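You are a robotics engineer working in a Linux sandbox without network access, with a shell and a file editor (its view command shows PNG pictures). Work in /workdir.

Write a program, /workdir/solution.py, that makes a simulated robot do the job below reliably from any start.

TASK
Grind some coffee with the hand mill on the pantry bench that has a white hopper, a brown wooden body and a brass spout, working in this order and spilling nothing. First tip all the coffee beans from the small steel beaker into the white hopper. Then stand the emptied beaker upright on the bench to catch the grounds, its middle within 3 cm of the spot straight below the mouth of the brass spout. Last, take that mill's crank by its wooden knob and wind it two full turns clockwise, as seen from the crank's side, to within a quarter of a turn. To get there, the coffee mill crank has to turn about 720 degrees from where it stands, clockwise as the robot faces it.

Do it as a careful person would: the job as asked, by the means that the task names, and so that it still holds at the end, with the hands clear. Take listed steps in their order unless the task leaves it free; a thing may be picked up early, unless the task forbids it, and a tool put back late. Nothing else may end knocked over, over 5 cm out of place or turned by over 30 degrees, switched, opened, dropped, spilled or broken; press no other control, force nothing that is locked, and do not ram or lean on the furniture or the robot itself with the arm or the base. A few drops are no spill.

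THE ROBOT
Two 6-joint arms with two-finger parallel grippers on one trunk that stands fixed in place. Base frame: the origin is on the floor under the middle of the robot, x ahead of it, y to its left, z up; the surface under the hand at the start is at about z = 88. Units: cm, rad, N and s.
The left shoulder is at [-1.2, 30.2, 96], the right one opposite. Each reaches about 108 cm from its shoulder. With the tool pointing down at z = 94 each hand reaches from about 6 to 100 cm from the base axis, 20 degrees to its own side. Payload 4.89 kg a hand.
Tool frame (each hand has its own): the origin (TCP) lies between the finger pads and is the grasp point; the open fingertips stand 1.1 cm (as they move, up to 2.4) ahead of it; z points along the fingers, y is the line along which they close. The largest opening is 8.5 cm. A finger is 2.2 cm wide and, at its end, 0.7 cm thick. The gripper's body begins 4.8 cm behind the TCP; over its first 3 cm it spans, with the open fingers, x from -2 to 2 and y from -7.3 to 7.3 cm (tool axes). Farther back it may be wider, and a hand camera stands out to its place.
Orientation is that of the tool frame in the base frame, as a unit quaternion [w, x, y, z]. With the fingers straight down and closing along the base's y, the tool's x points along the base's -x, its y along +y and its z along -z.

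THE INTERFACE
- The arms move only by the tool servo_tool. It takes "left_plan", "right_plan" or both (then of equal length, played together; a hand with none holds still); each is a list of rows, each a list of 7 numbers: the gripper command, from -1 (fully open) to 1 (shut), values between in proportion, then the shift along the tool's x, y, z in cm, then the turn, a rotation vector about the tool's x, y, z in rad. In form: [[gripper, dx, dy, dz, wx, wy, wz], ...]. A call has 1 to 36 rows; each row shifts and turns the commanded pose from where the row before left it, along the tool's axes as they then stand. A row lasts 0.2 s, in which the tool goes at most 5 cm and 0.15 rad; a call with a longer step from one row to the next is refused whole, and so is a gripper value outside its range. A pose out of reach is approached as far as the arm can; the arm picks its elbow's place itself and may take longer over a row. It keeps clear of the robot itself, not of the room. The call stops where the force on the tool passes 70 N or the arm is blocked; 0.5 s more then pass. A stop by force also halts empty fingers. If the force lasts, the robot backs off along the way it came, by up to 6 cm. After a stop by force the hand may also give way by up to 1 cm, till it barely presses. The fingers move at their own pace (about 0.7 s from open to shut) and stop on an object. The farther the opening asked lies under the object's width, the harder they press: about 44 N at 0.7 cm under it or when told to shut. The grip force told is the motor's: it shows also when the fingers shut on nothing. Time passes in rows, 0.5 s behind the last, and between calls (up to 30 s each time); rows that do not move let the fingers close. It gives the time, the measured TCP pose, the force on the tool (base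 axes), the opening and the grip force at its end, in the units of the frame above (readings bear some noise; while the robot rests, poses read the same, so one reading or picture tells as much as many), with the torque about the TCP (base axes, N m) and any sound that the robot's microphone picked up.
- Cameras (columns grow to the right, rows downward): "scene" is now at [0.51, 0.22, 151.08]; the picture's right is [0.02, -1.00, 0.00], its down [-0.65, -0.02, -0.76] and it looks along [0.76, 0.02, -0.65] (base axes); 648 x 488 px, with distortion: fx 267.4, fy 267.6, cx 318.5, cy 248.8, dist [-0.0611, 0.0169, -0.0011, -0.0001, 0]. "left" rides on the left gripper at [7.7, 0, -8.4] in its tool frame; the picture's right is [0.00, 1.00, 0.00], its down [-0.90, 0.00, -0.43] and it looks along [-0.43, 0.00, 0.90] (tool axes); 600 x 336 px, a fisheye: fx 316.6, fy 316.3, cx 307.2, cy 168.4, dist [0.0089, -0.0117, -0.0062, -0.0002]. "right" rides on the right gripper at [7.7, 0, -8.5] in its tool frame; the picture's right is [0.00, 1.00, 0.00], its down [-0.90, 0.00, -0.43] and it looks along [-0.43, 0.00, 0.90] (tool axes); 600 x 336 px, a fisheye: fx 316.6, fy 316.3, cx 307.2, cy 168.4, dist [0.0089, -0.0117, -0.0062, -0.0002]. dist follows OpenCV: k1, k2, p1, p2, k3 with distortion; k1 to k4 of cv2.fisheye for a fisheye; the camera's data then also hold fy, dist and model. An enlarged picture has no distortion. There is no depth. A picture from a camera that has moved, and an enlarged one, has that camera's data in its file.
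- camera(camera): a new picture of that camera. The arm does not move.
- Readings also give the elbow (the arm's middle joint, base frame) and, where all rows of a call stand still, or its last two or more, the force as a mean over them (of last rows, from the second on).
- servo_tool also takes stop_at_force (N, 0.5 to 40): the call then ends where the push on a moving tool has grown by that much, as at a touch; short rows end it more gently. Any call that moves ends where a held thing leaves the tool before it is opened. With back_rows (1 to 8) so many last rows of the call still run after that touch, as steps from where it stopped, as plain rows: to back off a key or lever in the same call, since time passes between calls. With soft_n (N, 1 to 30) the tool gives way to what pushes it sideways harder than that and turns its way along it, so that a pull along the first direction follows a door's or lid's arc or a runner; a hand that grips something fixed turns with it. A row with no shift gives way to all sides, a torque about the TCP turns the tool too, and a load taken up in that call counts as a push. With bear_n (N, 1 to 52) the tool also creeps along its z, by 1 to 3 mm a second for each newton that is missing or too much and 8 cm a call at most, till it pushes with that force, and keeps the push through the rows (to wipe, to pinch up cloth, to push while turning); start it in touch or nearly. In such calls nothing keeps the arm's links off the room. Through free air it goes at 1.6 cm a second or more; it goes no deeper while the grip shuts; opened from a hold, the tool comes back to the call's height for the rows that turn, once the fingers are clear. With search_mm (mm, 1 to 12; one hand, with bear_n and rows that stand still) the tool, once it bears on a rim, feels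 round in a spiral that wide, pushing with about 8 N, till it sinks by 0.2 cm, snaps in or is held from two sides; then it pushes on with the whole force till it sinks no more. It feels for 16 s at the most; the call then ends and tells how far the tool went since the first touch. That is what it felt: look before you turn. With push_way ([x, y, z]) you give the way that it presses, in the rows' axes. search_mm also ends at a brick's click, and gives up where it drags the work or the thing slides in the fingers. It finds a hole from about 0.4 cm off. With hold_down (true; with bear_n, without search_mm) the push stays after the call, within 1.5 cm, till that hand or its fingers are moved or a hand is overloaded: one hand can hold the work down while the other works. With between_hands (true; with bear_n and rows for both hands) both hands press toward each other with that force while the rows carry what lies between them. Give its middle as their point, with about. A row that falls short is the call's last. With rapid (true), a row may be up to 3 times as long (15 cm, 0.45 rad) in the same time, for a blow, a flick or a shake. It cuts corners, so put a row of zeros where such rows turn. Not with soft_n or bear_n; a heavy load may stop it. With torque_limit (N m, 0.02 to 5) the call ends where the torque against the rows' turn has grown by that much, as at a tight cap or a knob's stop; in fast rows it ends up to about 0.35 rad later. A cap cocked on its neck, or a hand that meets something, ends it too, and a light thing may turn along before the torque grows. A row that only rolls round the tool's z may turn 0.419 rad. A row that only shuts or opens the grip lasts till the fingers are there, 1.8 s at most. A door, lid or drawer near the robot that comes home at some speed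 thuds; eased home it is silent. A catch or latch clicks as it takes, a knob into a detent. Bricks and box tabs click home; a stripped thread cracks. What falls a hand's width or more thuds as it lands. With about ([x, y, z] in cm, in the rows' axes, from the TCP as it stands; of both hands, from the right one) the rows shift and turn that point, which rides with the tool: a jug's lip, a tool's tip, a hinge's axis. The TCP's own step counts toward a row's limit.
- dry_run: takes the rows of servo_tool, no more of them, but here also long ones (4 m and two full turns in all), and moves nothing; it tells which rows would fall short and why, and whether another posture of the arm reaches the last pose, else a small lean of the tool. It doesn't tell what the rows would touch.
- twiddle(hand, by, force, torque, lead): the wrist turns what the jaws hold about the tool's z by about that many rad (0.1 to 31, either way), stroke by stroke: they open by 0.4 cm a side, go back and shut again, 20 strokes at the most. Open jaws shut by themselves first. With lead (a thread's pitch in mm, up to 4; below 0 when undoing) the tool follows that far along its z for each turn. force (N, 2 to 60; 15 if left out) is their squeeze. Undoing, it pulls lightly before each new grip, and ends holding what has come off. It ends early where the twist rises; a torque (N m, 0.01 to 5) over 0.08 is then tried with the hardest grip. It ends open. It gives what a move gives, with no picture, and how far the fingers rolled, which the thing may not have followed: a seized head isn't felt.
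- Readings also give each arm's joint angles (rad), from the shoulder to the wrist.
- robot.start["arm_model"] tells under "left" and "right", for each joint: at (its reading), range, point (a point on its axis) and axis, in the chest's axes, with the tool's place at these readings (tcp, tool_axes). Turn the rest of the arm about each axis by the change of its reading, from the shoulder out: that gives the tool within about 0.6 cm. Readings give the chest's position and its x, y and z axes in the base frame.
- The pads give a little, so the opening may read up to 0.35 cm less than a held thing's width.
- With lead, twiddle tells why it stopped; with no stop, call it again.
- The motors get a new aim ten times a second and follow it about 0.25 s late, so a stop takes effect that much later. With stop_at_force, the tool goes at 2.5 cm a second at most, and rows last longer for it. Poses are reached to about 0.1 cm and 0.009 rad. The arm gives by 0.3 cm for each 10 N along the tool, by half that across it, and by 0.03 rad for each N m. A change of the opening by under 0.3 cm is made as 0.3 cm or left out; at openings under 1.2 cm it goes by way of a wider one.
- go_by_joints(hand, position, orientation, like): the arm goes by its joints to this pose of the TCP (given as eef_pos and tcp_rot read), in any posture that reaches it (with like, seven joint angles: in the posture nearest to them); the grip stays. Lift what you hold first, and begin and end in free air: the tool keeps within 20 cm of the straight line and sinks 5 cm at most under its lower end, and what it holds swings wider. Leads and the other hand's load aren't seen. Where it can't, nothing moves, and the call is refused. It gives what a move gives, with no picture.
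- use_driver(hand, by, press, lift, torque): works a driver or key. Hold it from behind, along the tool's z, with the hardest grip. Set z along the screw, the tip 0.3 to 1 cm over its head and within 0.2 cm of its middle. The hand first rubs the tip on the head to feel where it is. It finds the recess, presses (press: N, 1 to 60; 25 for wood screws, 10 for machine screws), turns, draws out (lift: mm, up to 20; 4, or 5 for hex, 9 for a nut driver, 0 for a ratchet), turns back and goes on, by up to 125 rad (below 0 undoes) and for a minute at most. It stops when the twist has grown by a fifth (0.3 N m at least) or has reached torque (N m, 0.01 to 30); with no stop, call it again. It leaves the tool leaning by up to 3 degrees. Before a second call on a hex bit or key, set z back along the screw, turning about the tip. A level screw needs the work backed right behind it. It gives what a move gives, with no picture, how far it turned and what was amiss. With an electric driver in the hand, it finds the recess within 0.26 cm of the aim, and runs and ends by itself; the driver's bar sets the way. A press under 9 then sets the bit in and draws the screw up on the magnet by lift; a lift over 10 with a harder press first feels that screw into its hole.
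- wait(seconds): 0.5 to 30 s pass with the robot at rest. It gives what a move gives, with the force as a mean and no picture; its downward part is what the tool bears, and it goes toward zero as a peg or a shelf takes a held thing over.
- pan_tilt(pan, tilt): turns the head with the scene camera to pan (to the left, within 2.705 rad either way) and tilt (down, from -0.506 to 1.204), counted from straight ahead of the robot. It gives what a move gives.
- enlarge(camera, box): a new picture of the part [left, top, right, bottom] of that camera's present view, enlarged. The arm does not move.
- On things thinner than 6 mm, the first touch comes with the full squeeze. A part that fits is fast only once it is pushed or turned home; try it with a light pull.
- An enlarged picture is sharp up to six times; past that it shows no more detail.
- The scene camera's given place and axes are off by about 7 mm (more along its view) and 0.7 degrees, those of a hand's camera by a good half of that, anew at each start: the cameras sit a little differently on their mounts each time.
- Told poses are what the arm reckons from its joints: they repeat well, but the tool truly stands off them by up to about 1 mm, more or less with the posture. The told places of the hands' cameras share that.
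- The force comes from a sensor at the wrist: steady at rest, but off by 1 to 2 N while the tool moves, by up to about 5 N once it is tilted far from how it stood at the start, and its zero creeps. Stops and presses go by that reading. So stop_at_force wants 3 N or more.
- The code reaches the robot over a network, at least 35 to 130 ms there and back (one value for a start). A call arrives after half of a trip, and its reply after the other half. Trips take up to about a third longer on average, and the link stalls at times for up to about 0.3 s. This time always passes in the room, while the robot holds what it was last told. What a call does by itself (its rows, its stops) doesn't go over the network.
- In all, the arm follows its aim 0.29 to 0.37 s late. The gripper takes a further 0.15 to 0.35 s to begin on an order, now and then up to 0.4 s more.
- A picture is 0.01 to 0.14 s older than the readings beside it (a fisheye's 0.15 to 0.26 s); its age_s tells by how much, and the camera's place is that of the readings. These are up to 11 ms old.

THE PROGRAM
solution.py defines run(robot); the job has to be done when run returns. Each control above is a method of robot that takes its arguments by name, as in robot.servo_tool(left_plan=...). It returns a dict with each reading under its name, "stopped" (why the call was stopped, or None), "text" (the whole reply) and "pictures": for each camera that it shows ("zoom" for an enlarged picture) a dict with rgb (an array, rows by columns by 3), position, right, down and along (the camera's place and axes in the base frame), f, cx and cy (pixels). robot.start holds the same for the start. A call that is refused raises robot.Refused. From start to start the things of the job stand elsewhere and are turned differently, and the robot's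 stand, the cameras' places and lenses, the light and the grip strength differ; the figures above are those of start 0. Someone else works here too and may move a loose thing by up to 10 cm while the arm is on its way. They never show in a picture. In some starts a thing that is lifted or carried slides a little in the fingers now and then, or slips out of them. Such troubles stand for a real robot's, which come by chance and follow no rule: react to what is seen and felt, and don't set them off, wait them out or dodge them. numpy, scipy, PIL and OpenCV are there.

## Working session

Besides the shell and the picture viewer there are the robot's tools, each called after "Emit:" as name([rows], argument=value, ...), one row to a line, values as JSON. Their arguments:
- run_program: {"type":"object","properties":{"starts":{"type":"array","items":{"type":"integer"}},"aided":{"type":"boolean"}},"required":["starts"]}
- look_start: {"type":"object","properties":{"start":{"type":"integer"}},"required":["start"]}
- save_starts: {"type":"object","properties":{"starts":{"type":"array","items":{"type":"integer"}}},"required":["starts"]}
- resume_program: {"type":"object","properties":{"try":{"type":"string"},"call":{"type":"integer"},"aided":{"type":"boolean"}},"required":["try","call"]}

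Start 0 reads:
clock: 0.0
left_eef_pos: [38.18, 6.8, 144.96]
left_tcp_rot: [0.0, 0.0, 1.0, 0.0]
left_ft_force: [0.0, 0.0, 0.0]
left_moment: [0.0, 0.0, 0.0]
left_opening: 8.51
left_grip_force: 0.0
left_joint angles: [0.546, 0.38, 0.0, 0.157, 0.538, 1.571, 0.546]
left_elbow: [19.1, 33.19, 135.5]
right_eef_pos: [31.9, -22.13, 145.04]
right_tcp_rot: [0.002, -0.001, 1.0, 0.001]
right_ft_force: [0.0, 0.0, 0.0]
right_moment: [0.0, 0.0, 0.0]
right_opening: 8.51
right_grip_force: 0.0
right_joint angles: [0.23, -0.105, 0.0, 0.766, 0.665, 1.571, 0.23]
right_elbow: [1.61, -42.31, 138.29]
chest position: [-0.02, -0.01, 95.99]
chest axes: [[1.0, 0.0004, 0.0], [-0.0004, 1.0, 0.0], [0.0, 0.0, 1.0]]
head pan, tilt: [0.023, 0.702]
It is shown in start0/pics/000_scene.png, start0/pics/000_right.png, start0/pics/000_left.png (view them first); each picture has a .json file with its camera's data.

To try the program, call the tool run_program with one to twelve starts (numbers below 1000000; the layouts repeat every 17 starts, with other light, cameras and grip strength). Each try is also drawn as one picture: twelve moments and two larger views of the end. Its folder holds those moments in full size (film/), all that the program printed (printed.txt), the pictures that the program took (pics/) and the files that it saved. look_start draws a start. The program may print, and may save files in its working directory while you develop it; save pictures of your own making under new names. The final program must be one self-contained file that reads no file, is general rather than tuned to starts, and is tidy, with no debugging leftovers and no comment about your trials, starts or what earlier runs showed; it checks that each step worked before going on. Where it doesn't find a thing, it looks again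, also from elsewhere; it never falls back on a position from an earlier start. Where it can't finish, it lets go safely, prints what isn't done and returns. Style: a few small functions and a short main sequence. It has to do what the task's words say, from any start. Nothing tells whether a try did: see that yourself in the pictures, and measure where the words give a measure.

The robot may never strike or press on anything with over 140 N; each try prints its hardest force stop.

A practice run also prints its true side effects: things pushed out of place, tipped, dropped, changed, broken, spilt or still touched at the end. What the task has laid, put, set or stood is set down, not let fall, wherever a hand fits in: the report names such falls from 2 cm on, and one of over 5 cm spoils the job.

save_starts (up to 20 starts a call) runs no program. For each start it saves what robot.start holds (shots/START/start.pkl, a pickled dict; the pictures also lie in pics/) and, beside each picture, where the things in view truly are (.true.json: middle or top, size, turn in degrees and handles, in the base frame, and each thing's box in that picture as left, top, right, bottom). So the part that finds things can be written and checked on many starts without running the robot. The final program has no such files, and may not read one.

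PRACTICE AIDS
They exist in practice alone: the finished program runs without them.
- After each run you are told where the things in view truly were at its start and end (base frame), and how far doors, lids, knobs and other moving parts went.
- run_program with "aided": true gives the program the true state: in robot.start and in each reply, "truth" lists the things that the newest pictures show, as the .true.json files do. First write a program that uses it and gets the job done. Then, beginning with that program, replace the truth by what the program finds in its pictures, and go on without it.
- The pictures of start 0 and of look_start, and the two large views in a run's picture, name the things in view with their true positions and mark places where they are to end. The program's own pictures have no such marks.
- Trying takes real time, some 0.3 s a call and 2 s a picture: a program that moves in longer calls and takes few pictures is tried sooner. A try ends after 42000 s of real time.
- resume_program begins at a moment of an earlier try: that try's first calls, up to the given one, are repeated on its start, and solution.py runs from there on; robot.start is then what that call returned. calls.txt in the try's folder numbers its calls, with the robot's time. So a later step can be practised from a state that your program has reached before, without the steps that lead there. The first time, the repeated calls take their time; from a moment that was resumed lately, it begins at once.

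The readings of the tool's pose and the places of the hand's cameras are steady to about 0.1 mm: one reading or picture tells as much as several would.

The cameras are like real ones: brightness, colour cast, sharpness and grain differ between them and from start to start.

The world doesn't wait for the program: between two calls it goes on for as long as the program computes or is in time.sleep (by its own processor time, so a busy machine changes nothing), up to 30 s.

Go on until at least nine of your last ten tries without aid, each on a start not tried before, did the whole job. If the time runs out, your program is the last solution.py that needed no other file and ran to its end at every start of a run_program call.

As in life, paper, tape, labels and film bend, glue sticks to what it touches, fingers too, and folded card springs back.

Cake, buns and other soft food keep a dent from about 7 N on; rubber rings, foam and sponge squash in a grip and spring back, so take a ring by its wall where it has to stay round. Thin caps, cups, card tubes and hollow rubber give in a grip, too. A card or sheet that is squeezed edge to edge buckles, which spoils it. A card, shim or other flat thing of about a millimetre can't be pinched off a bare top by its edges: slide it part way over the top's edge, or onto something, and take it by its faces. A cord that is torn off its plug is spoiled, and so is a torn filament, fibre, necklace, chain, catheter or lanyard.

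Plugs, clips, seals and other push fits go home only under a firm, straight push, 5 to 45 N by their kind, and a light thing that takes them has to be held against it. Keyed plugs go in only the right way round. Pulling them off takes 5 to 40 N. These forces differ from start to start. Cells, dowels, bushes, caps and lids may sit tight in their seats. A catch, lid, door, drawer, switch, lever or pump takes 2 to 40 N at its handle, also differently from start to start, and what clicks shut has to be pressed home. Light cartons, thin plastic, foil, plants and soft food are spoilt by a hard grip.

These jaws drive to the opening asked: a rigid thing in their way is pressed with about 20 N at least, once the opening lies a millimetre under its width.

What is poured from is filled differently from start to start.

```bash
cd /workdir; ls -laR . | head -50; cat start0/pics/*.json; nproc; free -g; python3 -c "import cv2, numpy, scipy; print(cv2.__version__, numpy.__version__, scipy.__version__)"; pip list 2>/dev/null
```

```text
.:
total 16
drwxr-xr-x  4 agent agent 4096 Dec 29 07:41 .
drwxr-xr-x 22 root  root  4096 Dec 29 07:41 ..
drwxr-xr-x  2 agent agent 4096 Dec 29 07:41 pics
drwxr-xr-x  3 agent agent 4096 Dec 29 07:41 start0

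./pics:
total 8
drwxr-xr-x 2 agent agent 4096 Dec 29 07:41 .
drwxr-xr-x 4 agent agent 4096 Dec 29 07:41 ..

./start0:
total 12
drwxr-xr-x 3 agent agent 4096 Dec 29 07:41 .
drwxr-xr-x 4 agent agent 4096 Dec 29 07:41 ..
drwxr-xr-x 2 agent agent 4096 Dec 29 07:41 pics

./start0/pics:
total 976
drwxr-xr-x 2 agent agent   4096 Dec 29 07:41 .
drwxr-xr-x 3 agent agent   4096 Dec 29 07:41 ..
-rw-r--r-- 1 agent agent    268 Jan  1  1970 000_left.json
-rw-r--r-- 1 agent agent 304297 Jan  1  1970 000_left.png
-rw-r--r-- 1 agent agent    272 Jan  1  1970 000_right.json
-rw-r--r-- 1 agent agent 269124 Jan  1  1970 000_right.png
-rw-r--r-- 1 agent agent    274 Jan  1  1970 000_scene.json
-rw-r--r-- 1 agent agent 400856 Jan  1  1970 000_scene.png
{"position": [30.57, 6.8, 153.44], "right": [-0.001, 1.0, 0.0015], "down": [0.9019, 0.0002, 0.4319], "along": [0.4319, 0.0018, -0.9019], "f": 316.6, "cx": 307.2, "cy": 168.4, "fy": 316.3, "dist": [0.0089, -0.0117, -0.0062, -0.0002], "model": "fisheye", "age_s": 0.186}{"position": [24.16, -22.14, 153.46], "right": [-0.0023, 1.0, 0.0028], "down": [0.9006, 0.0008, 0.4346], "along": [0.4346, 0.0035, -0.9006], "f": 316.6, "cx": 307.2, "cy": 168.4, "fy": 316.3, "dist": [0.0089, -0.0117, -0.0062, -0.0002], "model": "fisheye", "age_s": 0.208}{"position": [0.51, 0.22, 151.08], "right": [0.0238, -0.9997, 0.0], "down": [-0.6452, -0.0154, -0.7639], "along": [0.7637, 0.0182, -0.6454], "f": 267.4, "cx": 318.5, "cy": 248.8, "fy": 267.6, "dist": [-0.0611, 0.0169, -0.0011, -0.0001, 0], "model": "radial", "age_s": 0.023}2
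               total        used        free      shared  buff/cache   available
Mem:               3           0           3           0           0           3
Swap:              0           0           0
4.12.0 2.3.5 1.16.1
```

View /workdir/start0/pics/000_scene.png

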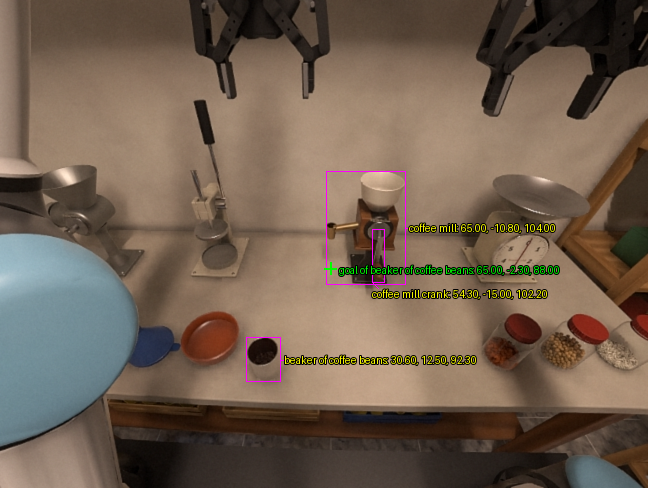

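View /workdir/start0/pics/000_right.png

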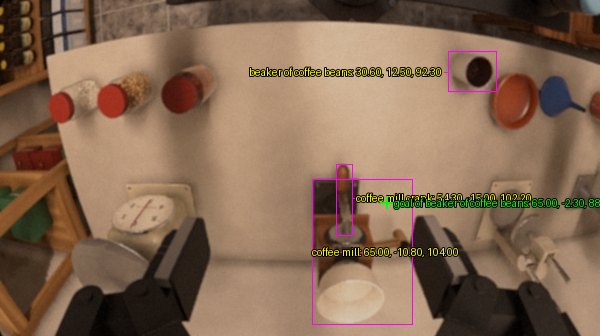

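View /workdir/start0/pics/000_left.png

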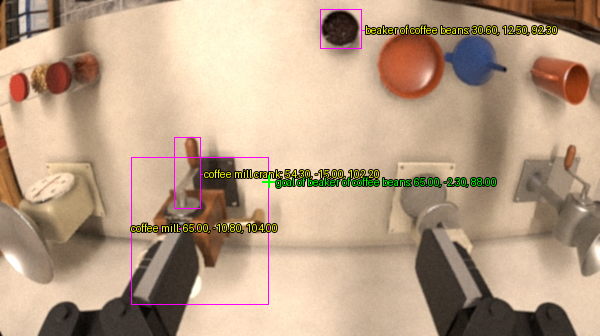

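Emit:
save_starts(starts=[0,1,2,3,4,5,6,7,8,9,10,11,12,13,14,15,16])

```text
shots/0: start.pkl, pics/000_scene.true.json, pics/000_right.true.json, pics/000_left.true.json
shots/1: start.pkl, pics/000_scene.true.json, pics/000_right.true.json, pics/000_left.true.json
shots/2: start.pkl, pics/000_scene.true.json, pics/000_right.true.json, pics/000_left.true.json
shots/3: start.pkl, pics/000_scene.true.json, pics/000_right.true.json, pics/000_left.true.json
shots/4: start.pkl, pics/000_scene.true.json, pics/000_right.true.json, pics/000_left.true.json
shots/5: start.pkl, pics/000_scene.true.json, pics/000_right.true.json, pics/000_left.true.json
shots/6: start.pkl, pics/000_scene.true.json, pics/000_right.true.json, pics/000_left.true.json
shots/7: start.pkl, pics/000_scene.true.json, pics/000_right.true.json, pics/000_left.true.json
shots/8: start.pkl, pics/000_scene.true.json, pics/000_right.true.json, pics/000_left.true.json
shots/9: start.pkl, pics/000_scene.true.json, pics/000_right.true.json, pics/000_left.true.json
shots/10: start.pkl, pics/000_scene.true.json, pics/000_right.true.json, pics/000_left.true.json
shots/11: start.pkl, pics/000_scene.true.json, pics/000_right.true.json, pics/000_left.true.json
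shots/12: start.pkl, pics/000_scene.true.json, pics/000_right.true.json, pics/000_left.true.json
shots/13: start.pkl, pics/000_scene.true.json, pics/000_right.true.json, pics/000_left.true.json
shots/14: start.pkl, pics/000_scene.true.json, pics/000_right.true.json, pics/000_left.true.json
shots/15: start.pkl, pics/000_scene.true.json, pics/000_right.true.json, pics/000_left.true.json
shots/16: start.pkl, pics/000_scene.true.json, pics/000_right.true.json, pics/000_left.true.json
```

```bash
cd /workdir; ls shots/0/pics; cat shots/0/pics/000_scene.true.json; echo; python3 -c "
import pickle
d=pickle.load(open('shots/0/start.pkl','rb'))
for k,v in d.items():
    if k=='pictures':
        for c,p in v.items(): print(c,{a:(b if a!='rgb' else b.shape) for a,b in p.items()})
    else: print(k,':',v)
"
for i in $(seq 0 16); do echo $i; python3 -c "
import json
d=json.load(open('shots/$i/pics/000_scene.true.json'))
print(d)
"; done
```

```text
000_left.json
000_left.png
000_left.true.json
000_right.json
000_right.png
000_right.true.json
000_scene.json
000_scene.png
000_scene.true.json
{"time_s": 0.0, "things": [{"name": "beaker of coffee beans", "centre": [30.6, 12.5, 92.3], "size": [6.8, 6.6, 8.5], "yaw": -118.0, "tilt": 0, "foot_top_z": [88.0, 96.5], "box": [246, 337, 280, 381]}, {"name": "coffee mill", "centre": [65.0, -10.8, 104.0], "size": [19.9, 13.0, 32.0], "yaw": -90.0, "tilt": 0, "foot_top_z": [88.0, 120.0], "box": [326, 171, 405, 284]}, {"name": "coffee mill spout", "top": [65.0, -2.3, 88.0], "size": [11.0, 12.0], "yaw": -90.0}, {"name": "coffee mill crank", "centre": [54.3, -15.0, 102.2], "handles": [[52.5, -15.0, 99.5]], "moves": "turns", "axis": [1.0, 0.0, 0.0], "pivot": [59.3, -15.0, 108.0], "now": 0.0, "shut_open": [0.0, 360.0], "box": [372, 229, 384, 282]}]}
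stopped : None
text : clock: 0.0
left_eef_pos: [38.18, 6.8, 144.96]
left_tcp_rot: [0.0, 0.0, 1.0, 0.0]
left_ft_force: [0.0, 0.0, 0.0]
left_moment: [0.0, 0.0, 0.0]
left_opening: 8.51
left_grip_force: 0.0
left_joint angles: [0.546, 0.38, 0.0, 0.157, 0.538, 1.571, 0.546]
left_elbow: [19.1, 33.19, 135.5]
right_eef_pos: [31.9, -22.13, 145.04]
right_tcp_rot: [0.002, -0.001, 1.0, 0.001]
right_ft_force: [0.0, 0.0, 0.0]
right_moment: [0.0, 0.0, 0.0]
right_opening: 8.51
right_grip_force: 0.0
right_joint angles: [0.23, -0.105, 0.0, 0.766, 0.665, 1.571, 0.23]
right_elbow: [1.61, -42.31, 138.29]
chest position: [-0.02, -0.01, 95.99]
chest axes: [[1.0, 0.0004, 0.0], [-0.0004, 1.0, 0.0], [0.0, 0.0, 1.0]]
head pan, tilt: [0.023, 0.702]
clock : 0.0
left_eef_pos : [38.18, 6.8, 144.96]
left_tcp_rot : [0.0, 0.0, 1.0, 0.0]
left_ft_force : [0.0, 0.0, 0.0]
left_moment : [0.0, 0.0, 0.0]
left_opening : 8.51
left_grip_force : 0.0
left_joint angles : [0.546, 0.38, 0.0, 0.157, 0.538, 1.571, 0.546]
left_elbow : [19.1, 33.19, 135.5]
right_eef_pos : [31.9, -22.13, 145.04]
right_tcp_rot : [0.002, -0.001, 1.0, 0.001]
right_ft_force : [0.0, 0.0, 0.0]
right_moment : [0.0, 0.0, 0.0]
right_opening : 8.51
right_grip_force : 0.0
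right_joint angles : [0.23, -0.105, 0.0, 0.766, 0.665, 1.571, 0.23]
right_elbow : [1.61, -42.31, 138.29]
chest position : [-0.02, -0.01, 95.99]
chest axes : [[1.0, 0.0004, 0.0], [-0.0004, 1.0, 0.0], [0.0, 0.0, 1.0]]
head pan, tilt : [0.023, 0.702]
scene {'position': array([  0.51,   0.22, 151.08]), 'right': array([ 0.0238, -0.9997,  0.    ]), 'down': array([-0.6452, -0.0154, -0.7639]), 'along': array([ 0.7637,  0.0182, -0.6454]), 'f': 267.4, 'cx': 318.5, 'cy': 248.8, 'fy': 267.6, 'dist': array([-0.0611,  0.0169, -0.0011, -0.0001,  0.    ]), 'model': 'radial', 'age_s': 0.023, 'rgb': (488, 648, 3)}
right {'position': array([ 24.16, -22.14, 153.46]), 'right': array([-0.0023,  1.    ,  0.0028]), 'down': array([9.006e-01, 8.000e-04, 4.346e-01]), 'along': array([ 0.4346,  0.0035, -0.9006]), 'f': 316.6, 'cx': 307.2, 'cy': 168.4, 'fy': 316.3, 'dist': array([ 0.0089, -0.0117, -0.0062, -0.0002]), 'model': 'fisheye', 'age_s': 0.208, 'rgb': (336, 600, 3)}
left {'position': array([ 30.57,   6.8 , 153.44]), 'right': array([-0.001 ,  1.    ,  0.0015]), 'down': array([9.019e-01, 2.000e-04, 4.319e-01]), 'along': array([ 0.4319,  0.0018, -0.9019]), 'f': 316.6, 'cx': 307.2, 'cy': 168.4, 'fy': 316.3, 'dist': array([ 0.0089, -0.0117, -0.0062, -0.0002]), 'model': 'fisheye', 'age_s': 0.186, 'rgb': (336, 600, 3)}
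arm_model : {'left': {'at': [0.54576, 0.37961, 0.0, 0.15725, 0.53704, 1.57097, 0.54611], 'range': [[-2.96706, 2.96706], [-1.65806, 1.95477], [0.0, 0.0], [0.03491, 2.86234], [-1.15192, 4.76475], [-2.96706, 2.96706], [-3.05433, 3.05433]], 'point': [[6.0, 42.0, 0.0], [-1.16, 30.2, 0.0], [-1.16, 30.2, 0.0], [19.1, 33.23, 39.47], [36.24, 22.82, 73.16], [29.65, 11.96, 73.16], [38.2, 6.77, 63.16]], 'axis': [[0.0, 0.0, -1.0], [0.519, 0.8547, 0.0], [0.0, 0.0, 0.0], [0.519, 0.8547, 0.0], [-0.519, -0.8547, 0.0], [0.8547, -0.519, 0.0002], [-0.0003, 0.0, 1.0]], 'slides': [False, False, False, False, False, False, False], 'tcp': [38.2, 6.77, 48.96], 'tool_axes': [[-1.0, -0.0003, -0.0003], [-0.0003, 1.0, 0.0], [0.0003, 0.0, -1.0]]}, 'right': {'at': [0.23073, -0.1042, 0.0, 0.7655, 0.66497, 1.5701, 0.22951], 'range': [[-2.96706, 2.96706], [-1.65806, 1.95477], [0.0, 0.0], [0.03491, 2.86234], [-1.15192, 4.76475], [-2.96706, 2.96706], [-3.05433, 3.05433]], 'point': [[6.0, -42.0, 0.0], [2.84, -28.57, 0.0], [2.84, -28.57, 0.0], [1.54, -42.33, 42.27], [24.97, -36.83, 73.21], [22.07, -24.46, 73.21], [31.84, -22.16, 63.24]], 'axis': [[0.0, 0.0, 1.0], [-0.2287, 0.9735, 0.0], [0.0, 0.0, 0.0], [-0.2287, 0.9735, 0.0], [0.2287, -0.9735, 0.0], [-0.9735, -0.2287, -0.0036], [0.0034, 0.0014, -1.0]], 'slides': [False, False, False, False, False, False, False], 'tcp': [31.89, -22.14, 49.04], 'tool_axes': [[-1.0, -0.0012, -0.0034], [-0.0012, 1.0, 0.0014], [0.0034, 0.0014, -1.0]]}}
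0
{'time_s': 0.0, 'things': [{'name': 'beaker of coffee beans', 'centre': [30.6, 12.5, 92.3], 'size': [6.8, 6.6, 8.5], 'yaw': -118.0, 'tilt': 0, 'foot_top_z': [88.0, 96.5], 'box': [246, 337, 280, 381]}, {'name': 'coffee mill', 'centre': [65.0, -10.8, 104.0], 'size': [19.9, 13.0, 32.0], 'yaw': -90.0, 'tilt': 0, 'foot_top_z': [88.0, 120.0], 'box': [326, 171, 405, 284]}, {'name': 'coffee mill spout', 'top': [65.0, -2.3, 88.0], 'size': [11.0, 12.0], 'yaw': -90.0}, {'name': 'coffee mill crank', 'centre': [54.3, -15.0, 102.2], 'handles': [[52.5, -15.0, 99.5]], 'moves': 'turns', 'axis': [1.0, 0.0, 0.0], 'pivot': [59.3, -15.0, 108.0], 'now': 0.0, 'shut_open': [0.0, 360.0], 'box': [372, 229, 384, 282]}]}
1
{'time_s': 0.0, 'things': [{'name': 'beaker of coffee beans', 'centre': [47.8, 27.0, 92.3], 'size': [6.8, 6.6, 8.5], 'yaw': -36.0, 'tilt': 0, 'foot_top_z': [88.0, 96.5], 'box': [240, 270, 269, 309]}, {'name': 'coffee mill', 'centre': [75.0, -0.8, 104.0], 'size': [19.9, 13.0, 32.0], 'yaw': -90.0, 'tilt': 0, 'foot_top_z': [88.0, 120.0], 'box': [338, 148, 418, 265]}, {'name': 'coffee mill spout', 'top': [75.0, 7.7, 88.0], 'size': [11.0, 12.0], 'yaw': -90.0}, {'name': 'coffee mill crank', 'centre': [64.3, -5.0, 102.2], 'handles': [[62.5, -5.0, 99.5]], 'moves': 'turns', 'axis': [1.0, 0.0, 0.0], 'pivot': [69.3, -5.0, 108.0], 'now': 0.0, 'shut_open': [0.0, 360.0], 'box': [378, 206, 391, 257]}]}
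2
{'time_s': 0.0, 'things': [{'name': 'beaker of coffee beans', 'centre': [41.7, 9.5, 92.3], 'size': [6.8, 6.6, 8.5], 'yaw': -89.0, 'tilt': 0, 'foot_top_z': [88.0, 96.5], 'box': [270, 355, 303, 405]}, {'name': 'coffee mill', 'centre': [80.0, -0.8, 104.0], 'size': [19.9, 13.0, 32.0], 'yaw': -90.0, 'tilt': 0, 'foot_top_z': [88.0, 120.0], 'box': [304, 182, 377, 298]}, {'name': 'coffee mill spout', 'top': [80.0, 7.7, 88.0], 'size': [11.0, 12.0], 'yaw': -90.0}, {'name': 'coffee mill crank', 'centre': [69.3, -5.0, 102.2], 'handles': [[67.5, -5.0, 99.5]], 'moves': 'turns', 'axis': [1.0, 0.0, 0.0], 'pivot': [74.3, -5.0, 108.0], 'now': 0.0, 'shut_open': [0.0, 360.0], 'box': [349, 237, 358, 290]}]}
3
{'time_s': 0.0, 'things': [{'name': 'beaker of coffee beans', 'centre': [56.2, 7.1, 92.3], 'size': [6.8, 6.6, 8.5], 'yaw': -138.0, 'tilt': 0, 'foot_top_z': [88.0, 96.5], 'box': [277, 303, 305, 345]}, {'name': 'coffee mill', 'centre': [80.0, -5.8, 104.0], 'size': [19.9, 13.0, 32.0], 'yaw': -90.0, 'tilt': 0, 'foot_top_z': [88.0, 120.0], 'box': [306, 175, 379, 291]}, {'name': 'coffee mill spout', 'top': [80.0, 2.7, 88.0], 'size': [11.0, 12.0], 'yaw': -90.0}, {'name': 'coffee mill crank', 'centre': [69.3, -10.0, 102.2], 'handles': [[67.5, -10.0, 99.5]], 'moves': 'turns', 'axis': [1.0, 0.0, 0.0], 'pivot': [74.3, -10.0, 108.0], 'now': 0.0, 'shut_open': [0.0, 360.0], 'box': [352, 231, 363, 283]}]}
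4
{'time_s': 0.0, 'things': [{'name': 'beaker of coffee beans', 'centre': [45.0, 7.0, 92.3], 'size': [6.8, 6.6, 8.5], 'yaw': 94.0, 'tilt': 0, 'foot_top_z': [88.0, 96.5], 'box': [339, 332, 371, 379]}, {'name': 'coffee mill', 'centre': [75.0, 4.2, 104.0], 'size': [19.9, 13.0, 32.0], 'yaw': -90.0, 'tilt': 0, 'foot_top_z': [88.0, 120.0], 'box': [351, 182, 435, 307]}, {'name': 'coffee mill spout', 'top': [75.0, 12.7, 88.0], 'size': [11.0, 12.0], 'yaw': -90.0}, {'name': 'coffee mill crank', 'centre': [64.3, 0.0, 102.2], 'handles': [[62.5, 0.0, 99.5]], 'moves': 'turns', 'axis': [1.0, 0.0, 0.0], 'pivot': [69.3, 0.0, 108.0], 'now': 0.0, 'shut_open': [0.0, 360.0], 'box': [390, 242, 407, 297]}]}
5
{'time_s': 0.0, 'things': [{'name': 'beaker of coffee beans', 'centre': [51.6, 14.2, 92.3], 'size': [6.8, 6.6, 8.5], 'yaw': -72.0, 'tilt': 0, 'foot_top_z': [88.0, 96.5], 'box': [299, 297, 328, 341]}, {'name': 'coffee mill', 'centre': [80.0, 4.2, 104.0], 'size': [19.9, 13.0, 32.0], 'yaw': -90.0, 'tilt': 0, 'foot_top_z': [88.0, 120.0], 'box': [337, 160, 418, 284]}, {'name': 'coffee mill spout', 'top': [80.0, 12.7, 88.0], 'size': [11.0, 12.0], 'yaw': -90.0}, {'name': 'coffee mill crank', 'centre': [69.3, 0.0, 102.2], 'handles': [[67.5, 0.0, 99.5]], 'moves': 'turns', 'axis': [1.0, 0.0, 0.0], 'pivot': [74.3, 0.0, 108.0], 'now': 0.0, 'shut_open': [0.0, 360.0], 'box': [377, 219, 391, 273]}]}
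6
{'time_s': 0.0, 'things': [{'name': 'beaker of coffee beans', 'centre': [45.5, -4.7, 92.3], 'size': [6.8, 6.6, 8.5], 'yaw': 27.0, 'tilt': 0, 'foot_top_z': [88.0, 96.5], 'box': [294, 331, 325, 377]}, {'name': 'coffee mill', 'centre': [75.0, 4.2, 104.0], 'size': [19.9, 13.0, 32.0], 'yaw': -90.0, 'tilt': 0, 'foot_top_z': [88.0, 120.0], 'box': [231, 182, 305, 302]}, {'name': 'coffee mill spout', 'top': [75.0, 12.7, 88.0], 'size': [11.0, 12.0], 'yaw': -90.0}, {'name': 'coffee mill crank', 'centre': [64.3, 0.0, 102.2], 'handles': [[62.5, 0.0, 99.5]], 'moves': 'turns', 'axis': [1.0, 0.0, 0.0], 'pivot': [69.3, 0.0, 108.0], 'now': 0.0, 'shut_open': [0.0, 360.0], 'box': [279, 240, 290, 294]}]}
7
{'time_s': 0.0, 'things': [{'name': 'beaker of coffee beans', 'centre': [38.3, -7.1, 92.3], 'size': [6.8, 6.6, 8.5], 'yaw': -114.0, 'tilt': 0, 'foot_top_z': [88.0, 96.5], 'box': [330, 341, 368, 397]}, {'name': 'coffee mill', 'centre': [70.0, -5.8, 104.0], 'size': [19.9, 13.0, 32.0], 'yaw': -90.0, 'tilt': 0, 'foot_top_z': [88.0, 120.0], 'box': [287, 153, 376, 293]}, {'name': 'coffee mill spout', 'top': [70.0, 2.7, 88.0], 'size': [11.0, 12.0], 'yaw': -90.0}, {'name': 'coffee mill crank', 'centre': [59.3, -10.0, 102.2], 'handles': [[57.5, -10.0, 99.5]], 'moves': 'turns', 'axis': [1.0, 0.0, 0.0], 'pivot': [64.3, -10.0, 108.0], 'now': 0.0, 'shut_open': [0.0, 360.0], 'box': [345, 222, 358, 285]}]}
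8
{'time_s': 0.0, 'things': [{'name': 'beaker of coffee beans', 'centre': [60.1, 20.3, 92.3], 'size': [6.8, 6.6, 8.5], 'yaw': 22.0, 'tilt': 0, 'foot_top_z': [88.0, 96.5], 'box': [263, 256, 286, 290]}, {'name': 'coffee mill', 'centre': [80.0, -0.8, 104.0], 'size': [19.9, 13.0, 32.0], 'yaw': -90.0, 'tilt': 0, 'foot_top_z': [88.0, 120.0], 'box': [317, 158, 382, 259]}, {'name': 'coffee mill spout', 'top': [80.0, 7.7, 88.0], 'size': [11.0, 12.0], 'yaw': -90.0}, {'name': 'coffee mill crank', 'centre': [69.3, -5.0, 102.2], 'handles': [[67.5, -5.0, 99.5]], 'moves': 'turns', 'axis': [1.0, 0.0, 0.0], 'pivot': [74.3, -5.0, 108.0], 'now': 0.0, 'shut_open': [0.0, 360.0], 'box': [354, 207, 363, 251]}]}
9
{'time_s': 0.0, 'things': [{'name': 'beaker of coffee beans', 'centre': [43.0, -2.2, 92.3], 'size': [6.8, 6.6, 8.5], 'yaw': 35.0, 'tilt': 0, 'foot_top_z': [88.0, 96.5], 'box': [366, 334, 396, 375]}, {'name': 'coffee mill', 'centre': [70.0, 4.2, 104.0], 'size': [19.9, 13.0, 32.0], 'yaw': -90.0, 'tilt': 0, 'foot_top_z': [88.0, 120.0], 'box': [339, 202, 412, 311]}, {'name': 'coffee mill spout', 'top': [70.0, 12.7, 88.0], 'size': [11.0, 12.0], 'yaw': -90.0}, {'name': 'coffee mill crank', 'centre': [59.3, 0.0, 102.2], 'handles': [[57.5, 0.0, 99.5]], 'moves': 'turns', 'axis': [1.0, 0.0, 0.0], 'pivot': [64.3, 0.0, 108.0], 'now': 0.0, 'shut_open': [0.0, 360.0], 'box': [374, 255, 388, 304]}]}
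10
{'time_s': 0.0, 'things': [{'name': 'beaker of coffee beans', 'centre': [30.2, 5.8, 92.3], 'size': [6.8, 6.6, 8.5], 'yaw': 149.0, 'tilt': 0, 'foot_top_z': [88.0, 96.5], 'box': [268, 339, 302, 386]}, {'name': 'coffee mill', 'centre': [60.0, -5.8, 104.0], 'size': [19.9, 13.0, 32.0], 'yaw': -90.0, 'tilt': 0, 'foot_top_z': [88.0, 120.0], 'box': [295, 166, 379, 291]}, {'name': 'coffee mill spout', 'top': [60.0, 2.7, 88.0], 'size': [11.0, 12.0], 'yaw': -90.0}, {'name': 'coffee mill crank', 'centre': [49.3, -10.0, 102.2], 'handles': [[47.5, -10.0, 99.5]], 'moves': 'turns', 'axis': [1.0, 0.0, 0.0], 'pivot': [54.3, -10.0, 108.0], 'now': 0.0, 'shut_open': [0.0, 360.0], 'box': [348, 231, 360, 290]}, {'name': 'burger press lever', 'centre': [66.0, 35.1, 123.0], 'handles': [[66.0, 35.0, 132.6]], 'moves': 'turns', 'axis': [0.0, -1.0, 0.0], 'pivot': [66.0, 35.0, 109.1], 'now': 0.0, 'shut_open': [0.0, 100.0], 'box': [130, 90, 188, 216]}]}
11
{'time_s': 0.0, 'things': [{'name': 'beaker of coffee beans', 'centre': [44.2, 5.7, 92.3], 'size': [6.8, 6.6, 8.5], 'yaw': 19.0, 'tilt': 0, 'foot_top_z': [88.0, 96.5], 'box': [306, 353, 342, 406]}, {'name': 'coffee mill', 'centre': [75.0, -0.8, 104.0], 'size': [19.9, 13.0, 32.0], 'yaw': -90.0, 'tilt': 0, 'foot_top_z': [88.0, 120.0], 'box': [323, 178, 412, 315]}, {'name': 'coffee mill spout', 'top': [75.0, 7.7, 88.0], 'size': [11.0, 12.0], 'yaw': -90.0}, {'name': 'coffee mill crank', 'centre': [64.3, -5.0, 102.2], 'handles': [[62.5, -5.0, 99.5]], 'moves': 'turns', 'axis': [1.0, 0.0, 0.0], 'pivot': [69.3, -5.0, 108.0], 'now': 0.0, 'shut_open': [0.0, 360.0], 'box': [374, 244, 387, 306]}]}
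12
{'time_s': 0.0, 'things': [{'name': 'beaker of coffee beans', 'centre': [36.6, -3.3, 92.3], 'size': [6.8, 6.6, 8.5], 'yaw': 53.0, 'tilt': 0, 'foot_top_z': [88.0, 96.5], 'box': [297, 335, 334, 388]}, {'name': 'coffee mill', 'centre': [70.0, -0.8, 104.0], 'size': [19.9, 13.0, 32.0], 'yaw': -90.0, 'tilt': 0, 'foot_top_z': [88.0, 120.0], 'box': [253, 141, 338, 280]}, {'name': 'coffee mill spout', 'top': [70.0, 7.7, 88.0], 'size': [11.0, 12.0], 'yaw': -90.0}, {'name': 'coffee mill crank', 'centre': [59.3, -5.0, 102.2], 'handles': [[57.5, -5.0, 99.5]], 'moves': 'turns', 'axis': [1.0, 0.0, 0.0], 'pivot': [64.3, -5.0, 108.0], 'now': 0.0, 'shut_open': [0.0, 360.0], 'box': [310, 211, 322, 273]}]}
13
{'time_s': 0.0, 'things': [{'name': 'beaker of coffee beans', 'centre': [32.5, -12.4, 92.3], 'size': [6.8, 6.6, 8.5], 'yaw': -148.0, 'tilt': 0, 'foot_top_z': [88.0, 96.5], 'box': [320, 334, 350, 378]}, {'name': 'coffee mill', 'centre': [70.0, -5.8, 104.0], 'size': [19.9, 13.0, 32.0], 'yaw': -90.0, 'tilt': 0, 'foot_top_z': [88.0, 120.0], 'box': [254, 174, 320, 283]}, {'name': 'coffee mill spout', 'top': [70.0, 2.7, 88.0], 'size': [11.0, 12.0], 'yaw': -90.0}, {'name': 'coffee mill crank', 'centre': [59.3, -10.0, 102.2], 'handles': [[57.5, -10.0, 99.5]], 'moves': 'turns', 'axis': [1.0, 0.0, 0.0], 'pivot': [64.3, -10.0, 108.0], 'now': 0.0, 'shut_open': [0.0, 360.0], 'box': [299, 227, 312, 275]}]}
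14
{'time_s': 0.0, 'things': [{'name': 'beaker of coffee beans', 'centre': [46.0, 1.0, 92.3], 'size': [6.8, 6.6, 8.5], 'yaw': 69.0, 'tilt': 0, 'foot_top_z': [88.0, 96.5], 'box': [211, 315, 247, 362]}, {'name': 'coffee mill', 'centre': [70.0, -5.8, 104.0], 'size': [19.9, 13.0, 32.0], 'yaw': -90.0, 'tilt': 0, 'foot_top_z': [88.0, 120.0], 'box': [198, 160, 285, 292]}, {'name': 'coffee mill spout', 'top': [70.0, 2.7, 88.0], 'size': [11.0, 12.0], 'yaw': -90.0}, {'name': 'coffee mill crank', 'centre': [59.3, -10.0, 102.2], 'handles': [[57.5, -10.0, 99.5]], 'moves': 'turns', 'axis': [1.0, 0.0, 0.0], 'pivot': [64.3, -10.0, 108.0], 'now': 0.0, 'shut_open': [0.0, 360.0], 'box': [254, 224, 273, 281]}]}
15
{'time_s': 0.0, 'things': [{'name': 'beaker of coffee beans', 'centre': [38.6, 6.1, 92.3], 'size': [6.8, 6.6, 8.5], 'yaw': -144.0, 'tilt': 0, 'foot_top_z': [88.0, 96.5], 'box': [274, 333, 304, 378]}, {'name': 'coffee mill', 'centre': [70.0, -5.8, 104.0], 'size': [19.9, 13.0, 32.0], 'yaw': -90.0, 'tilt': 0, 'foot_top_z': [88.0, 120.0], 'box': [304, 183, 376, 294]}, {'name': 'coffee mill spout', 'top': [70.0, 2.7, 88.0], 'size': [11.0, 12.0], 'yaw': -90.0}, {'name': 'coffee mill crank', 'centre': [59.3, -10.0, 102.2], 'handles': [[57.5, -10.0, 99.5]], 'moves': 'turns', 'axis': [1.0, 0.0, 0.0], 'pivot': [64.3, -10.0, 108.0], 'now': 0.0, 'shut_open': [0.0, 360.0], 'box': [348, 238, 358, 289]}]}
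16
{'time_s': 0.0, 'things': [{'name': 'beaker of coffee beans', 'centre': [43.2, 13.7, 92.3], 'size': [6.8, 6.6, 8.5], 'yaw': -125.0, 'tilt': 0, 'foot_top_z': [88.0, 96.5], 'box': [251, 329, 284, 375]}, {'name': 'coffee mill', 'centre': [75.0, -0.8, 104.0], 'size': [19.9, 13.0, 32.0], 'yaw': -90.0, 'tilt': 0, 'foot_top_z': [88.0, 120.0], 'box': [299, 172, 374, 291]}, {'name': 'coffee mill spout', 'top': [75.0, 7.7, 88.0], 'size': [11.0, 12.0], 'yaw': -90.0}, {'name': 'coffee mill crank', 'centre': [64.3, -5.0, 102.2], 'handles': [[62.5, -5.0, 99.5]], 'moves': 'turns', 'axis': [1.0, 0.0, 0.0], 'pivot': [69.3, -5.0, 108.0], 'now': 0.0, 'shut_open': [0.0, 360.0], 'box': [345, 231, 355, 284]}]}
```

```bash
cd /workdir; python3 -c "
import pickle,numpy as np,cv2
ims=[]
for i in range(17):
    d=pickle.load(open(f'shots/{i}/start.pkl','rb'))
    im=d['pictures']['scene']['rgb'][:,:,::-1].copy()
    cv2.putText(im,str(i),(10,30),0,1,(0,255,0),2)
    ims.append(im)
ims.append(ims[0]*0)
for k in range(3):
    s=ims[k*6:k*6+6]
    cv2.imwrite(f'pics/m{k}.png',np.vstack([np.hstack(s[:3]),np.hstack(s[3:])]))
"
```

```text
(no output)
```

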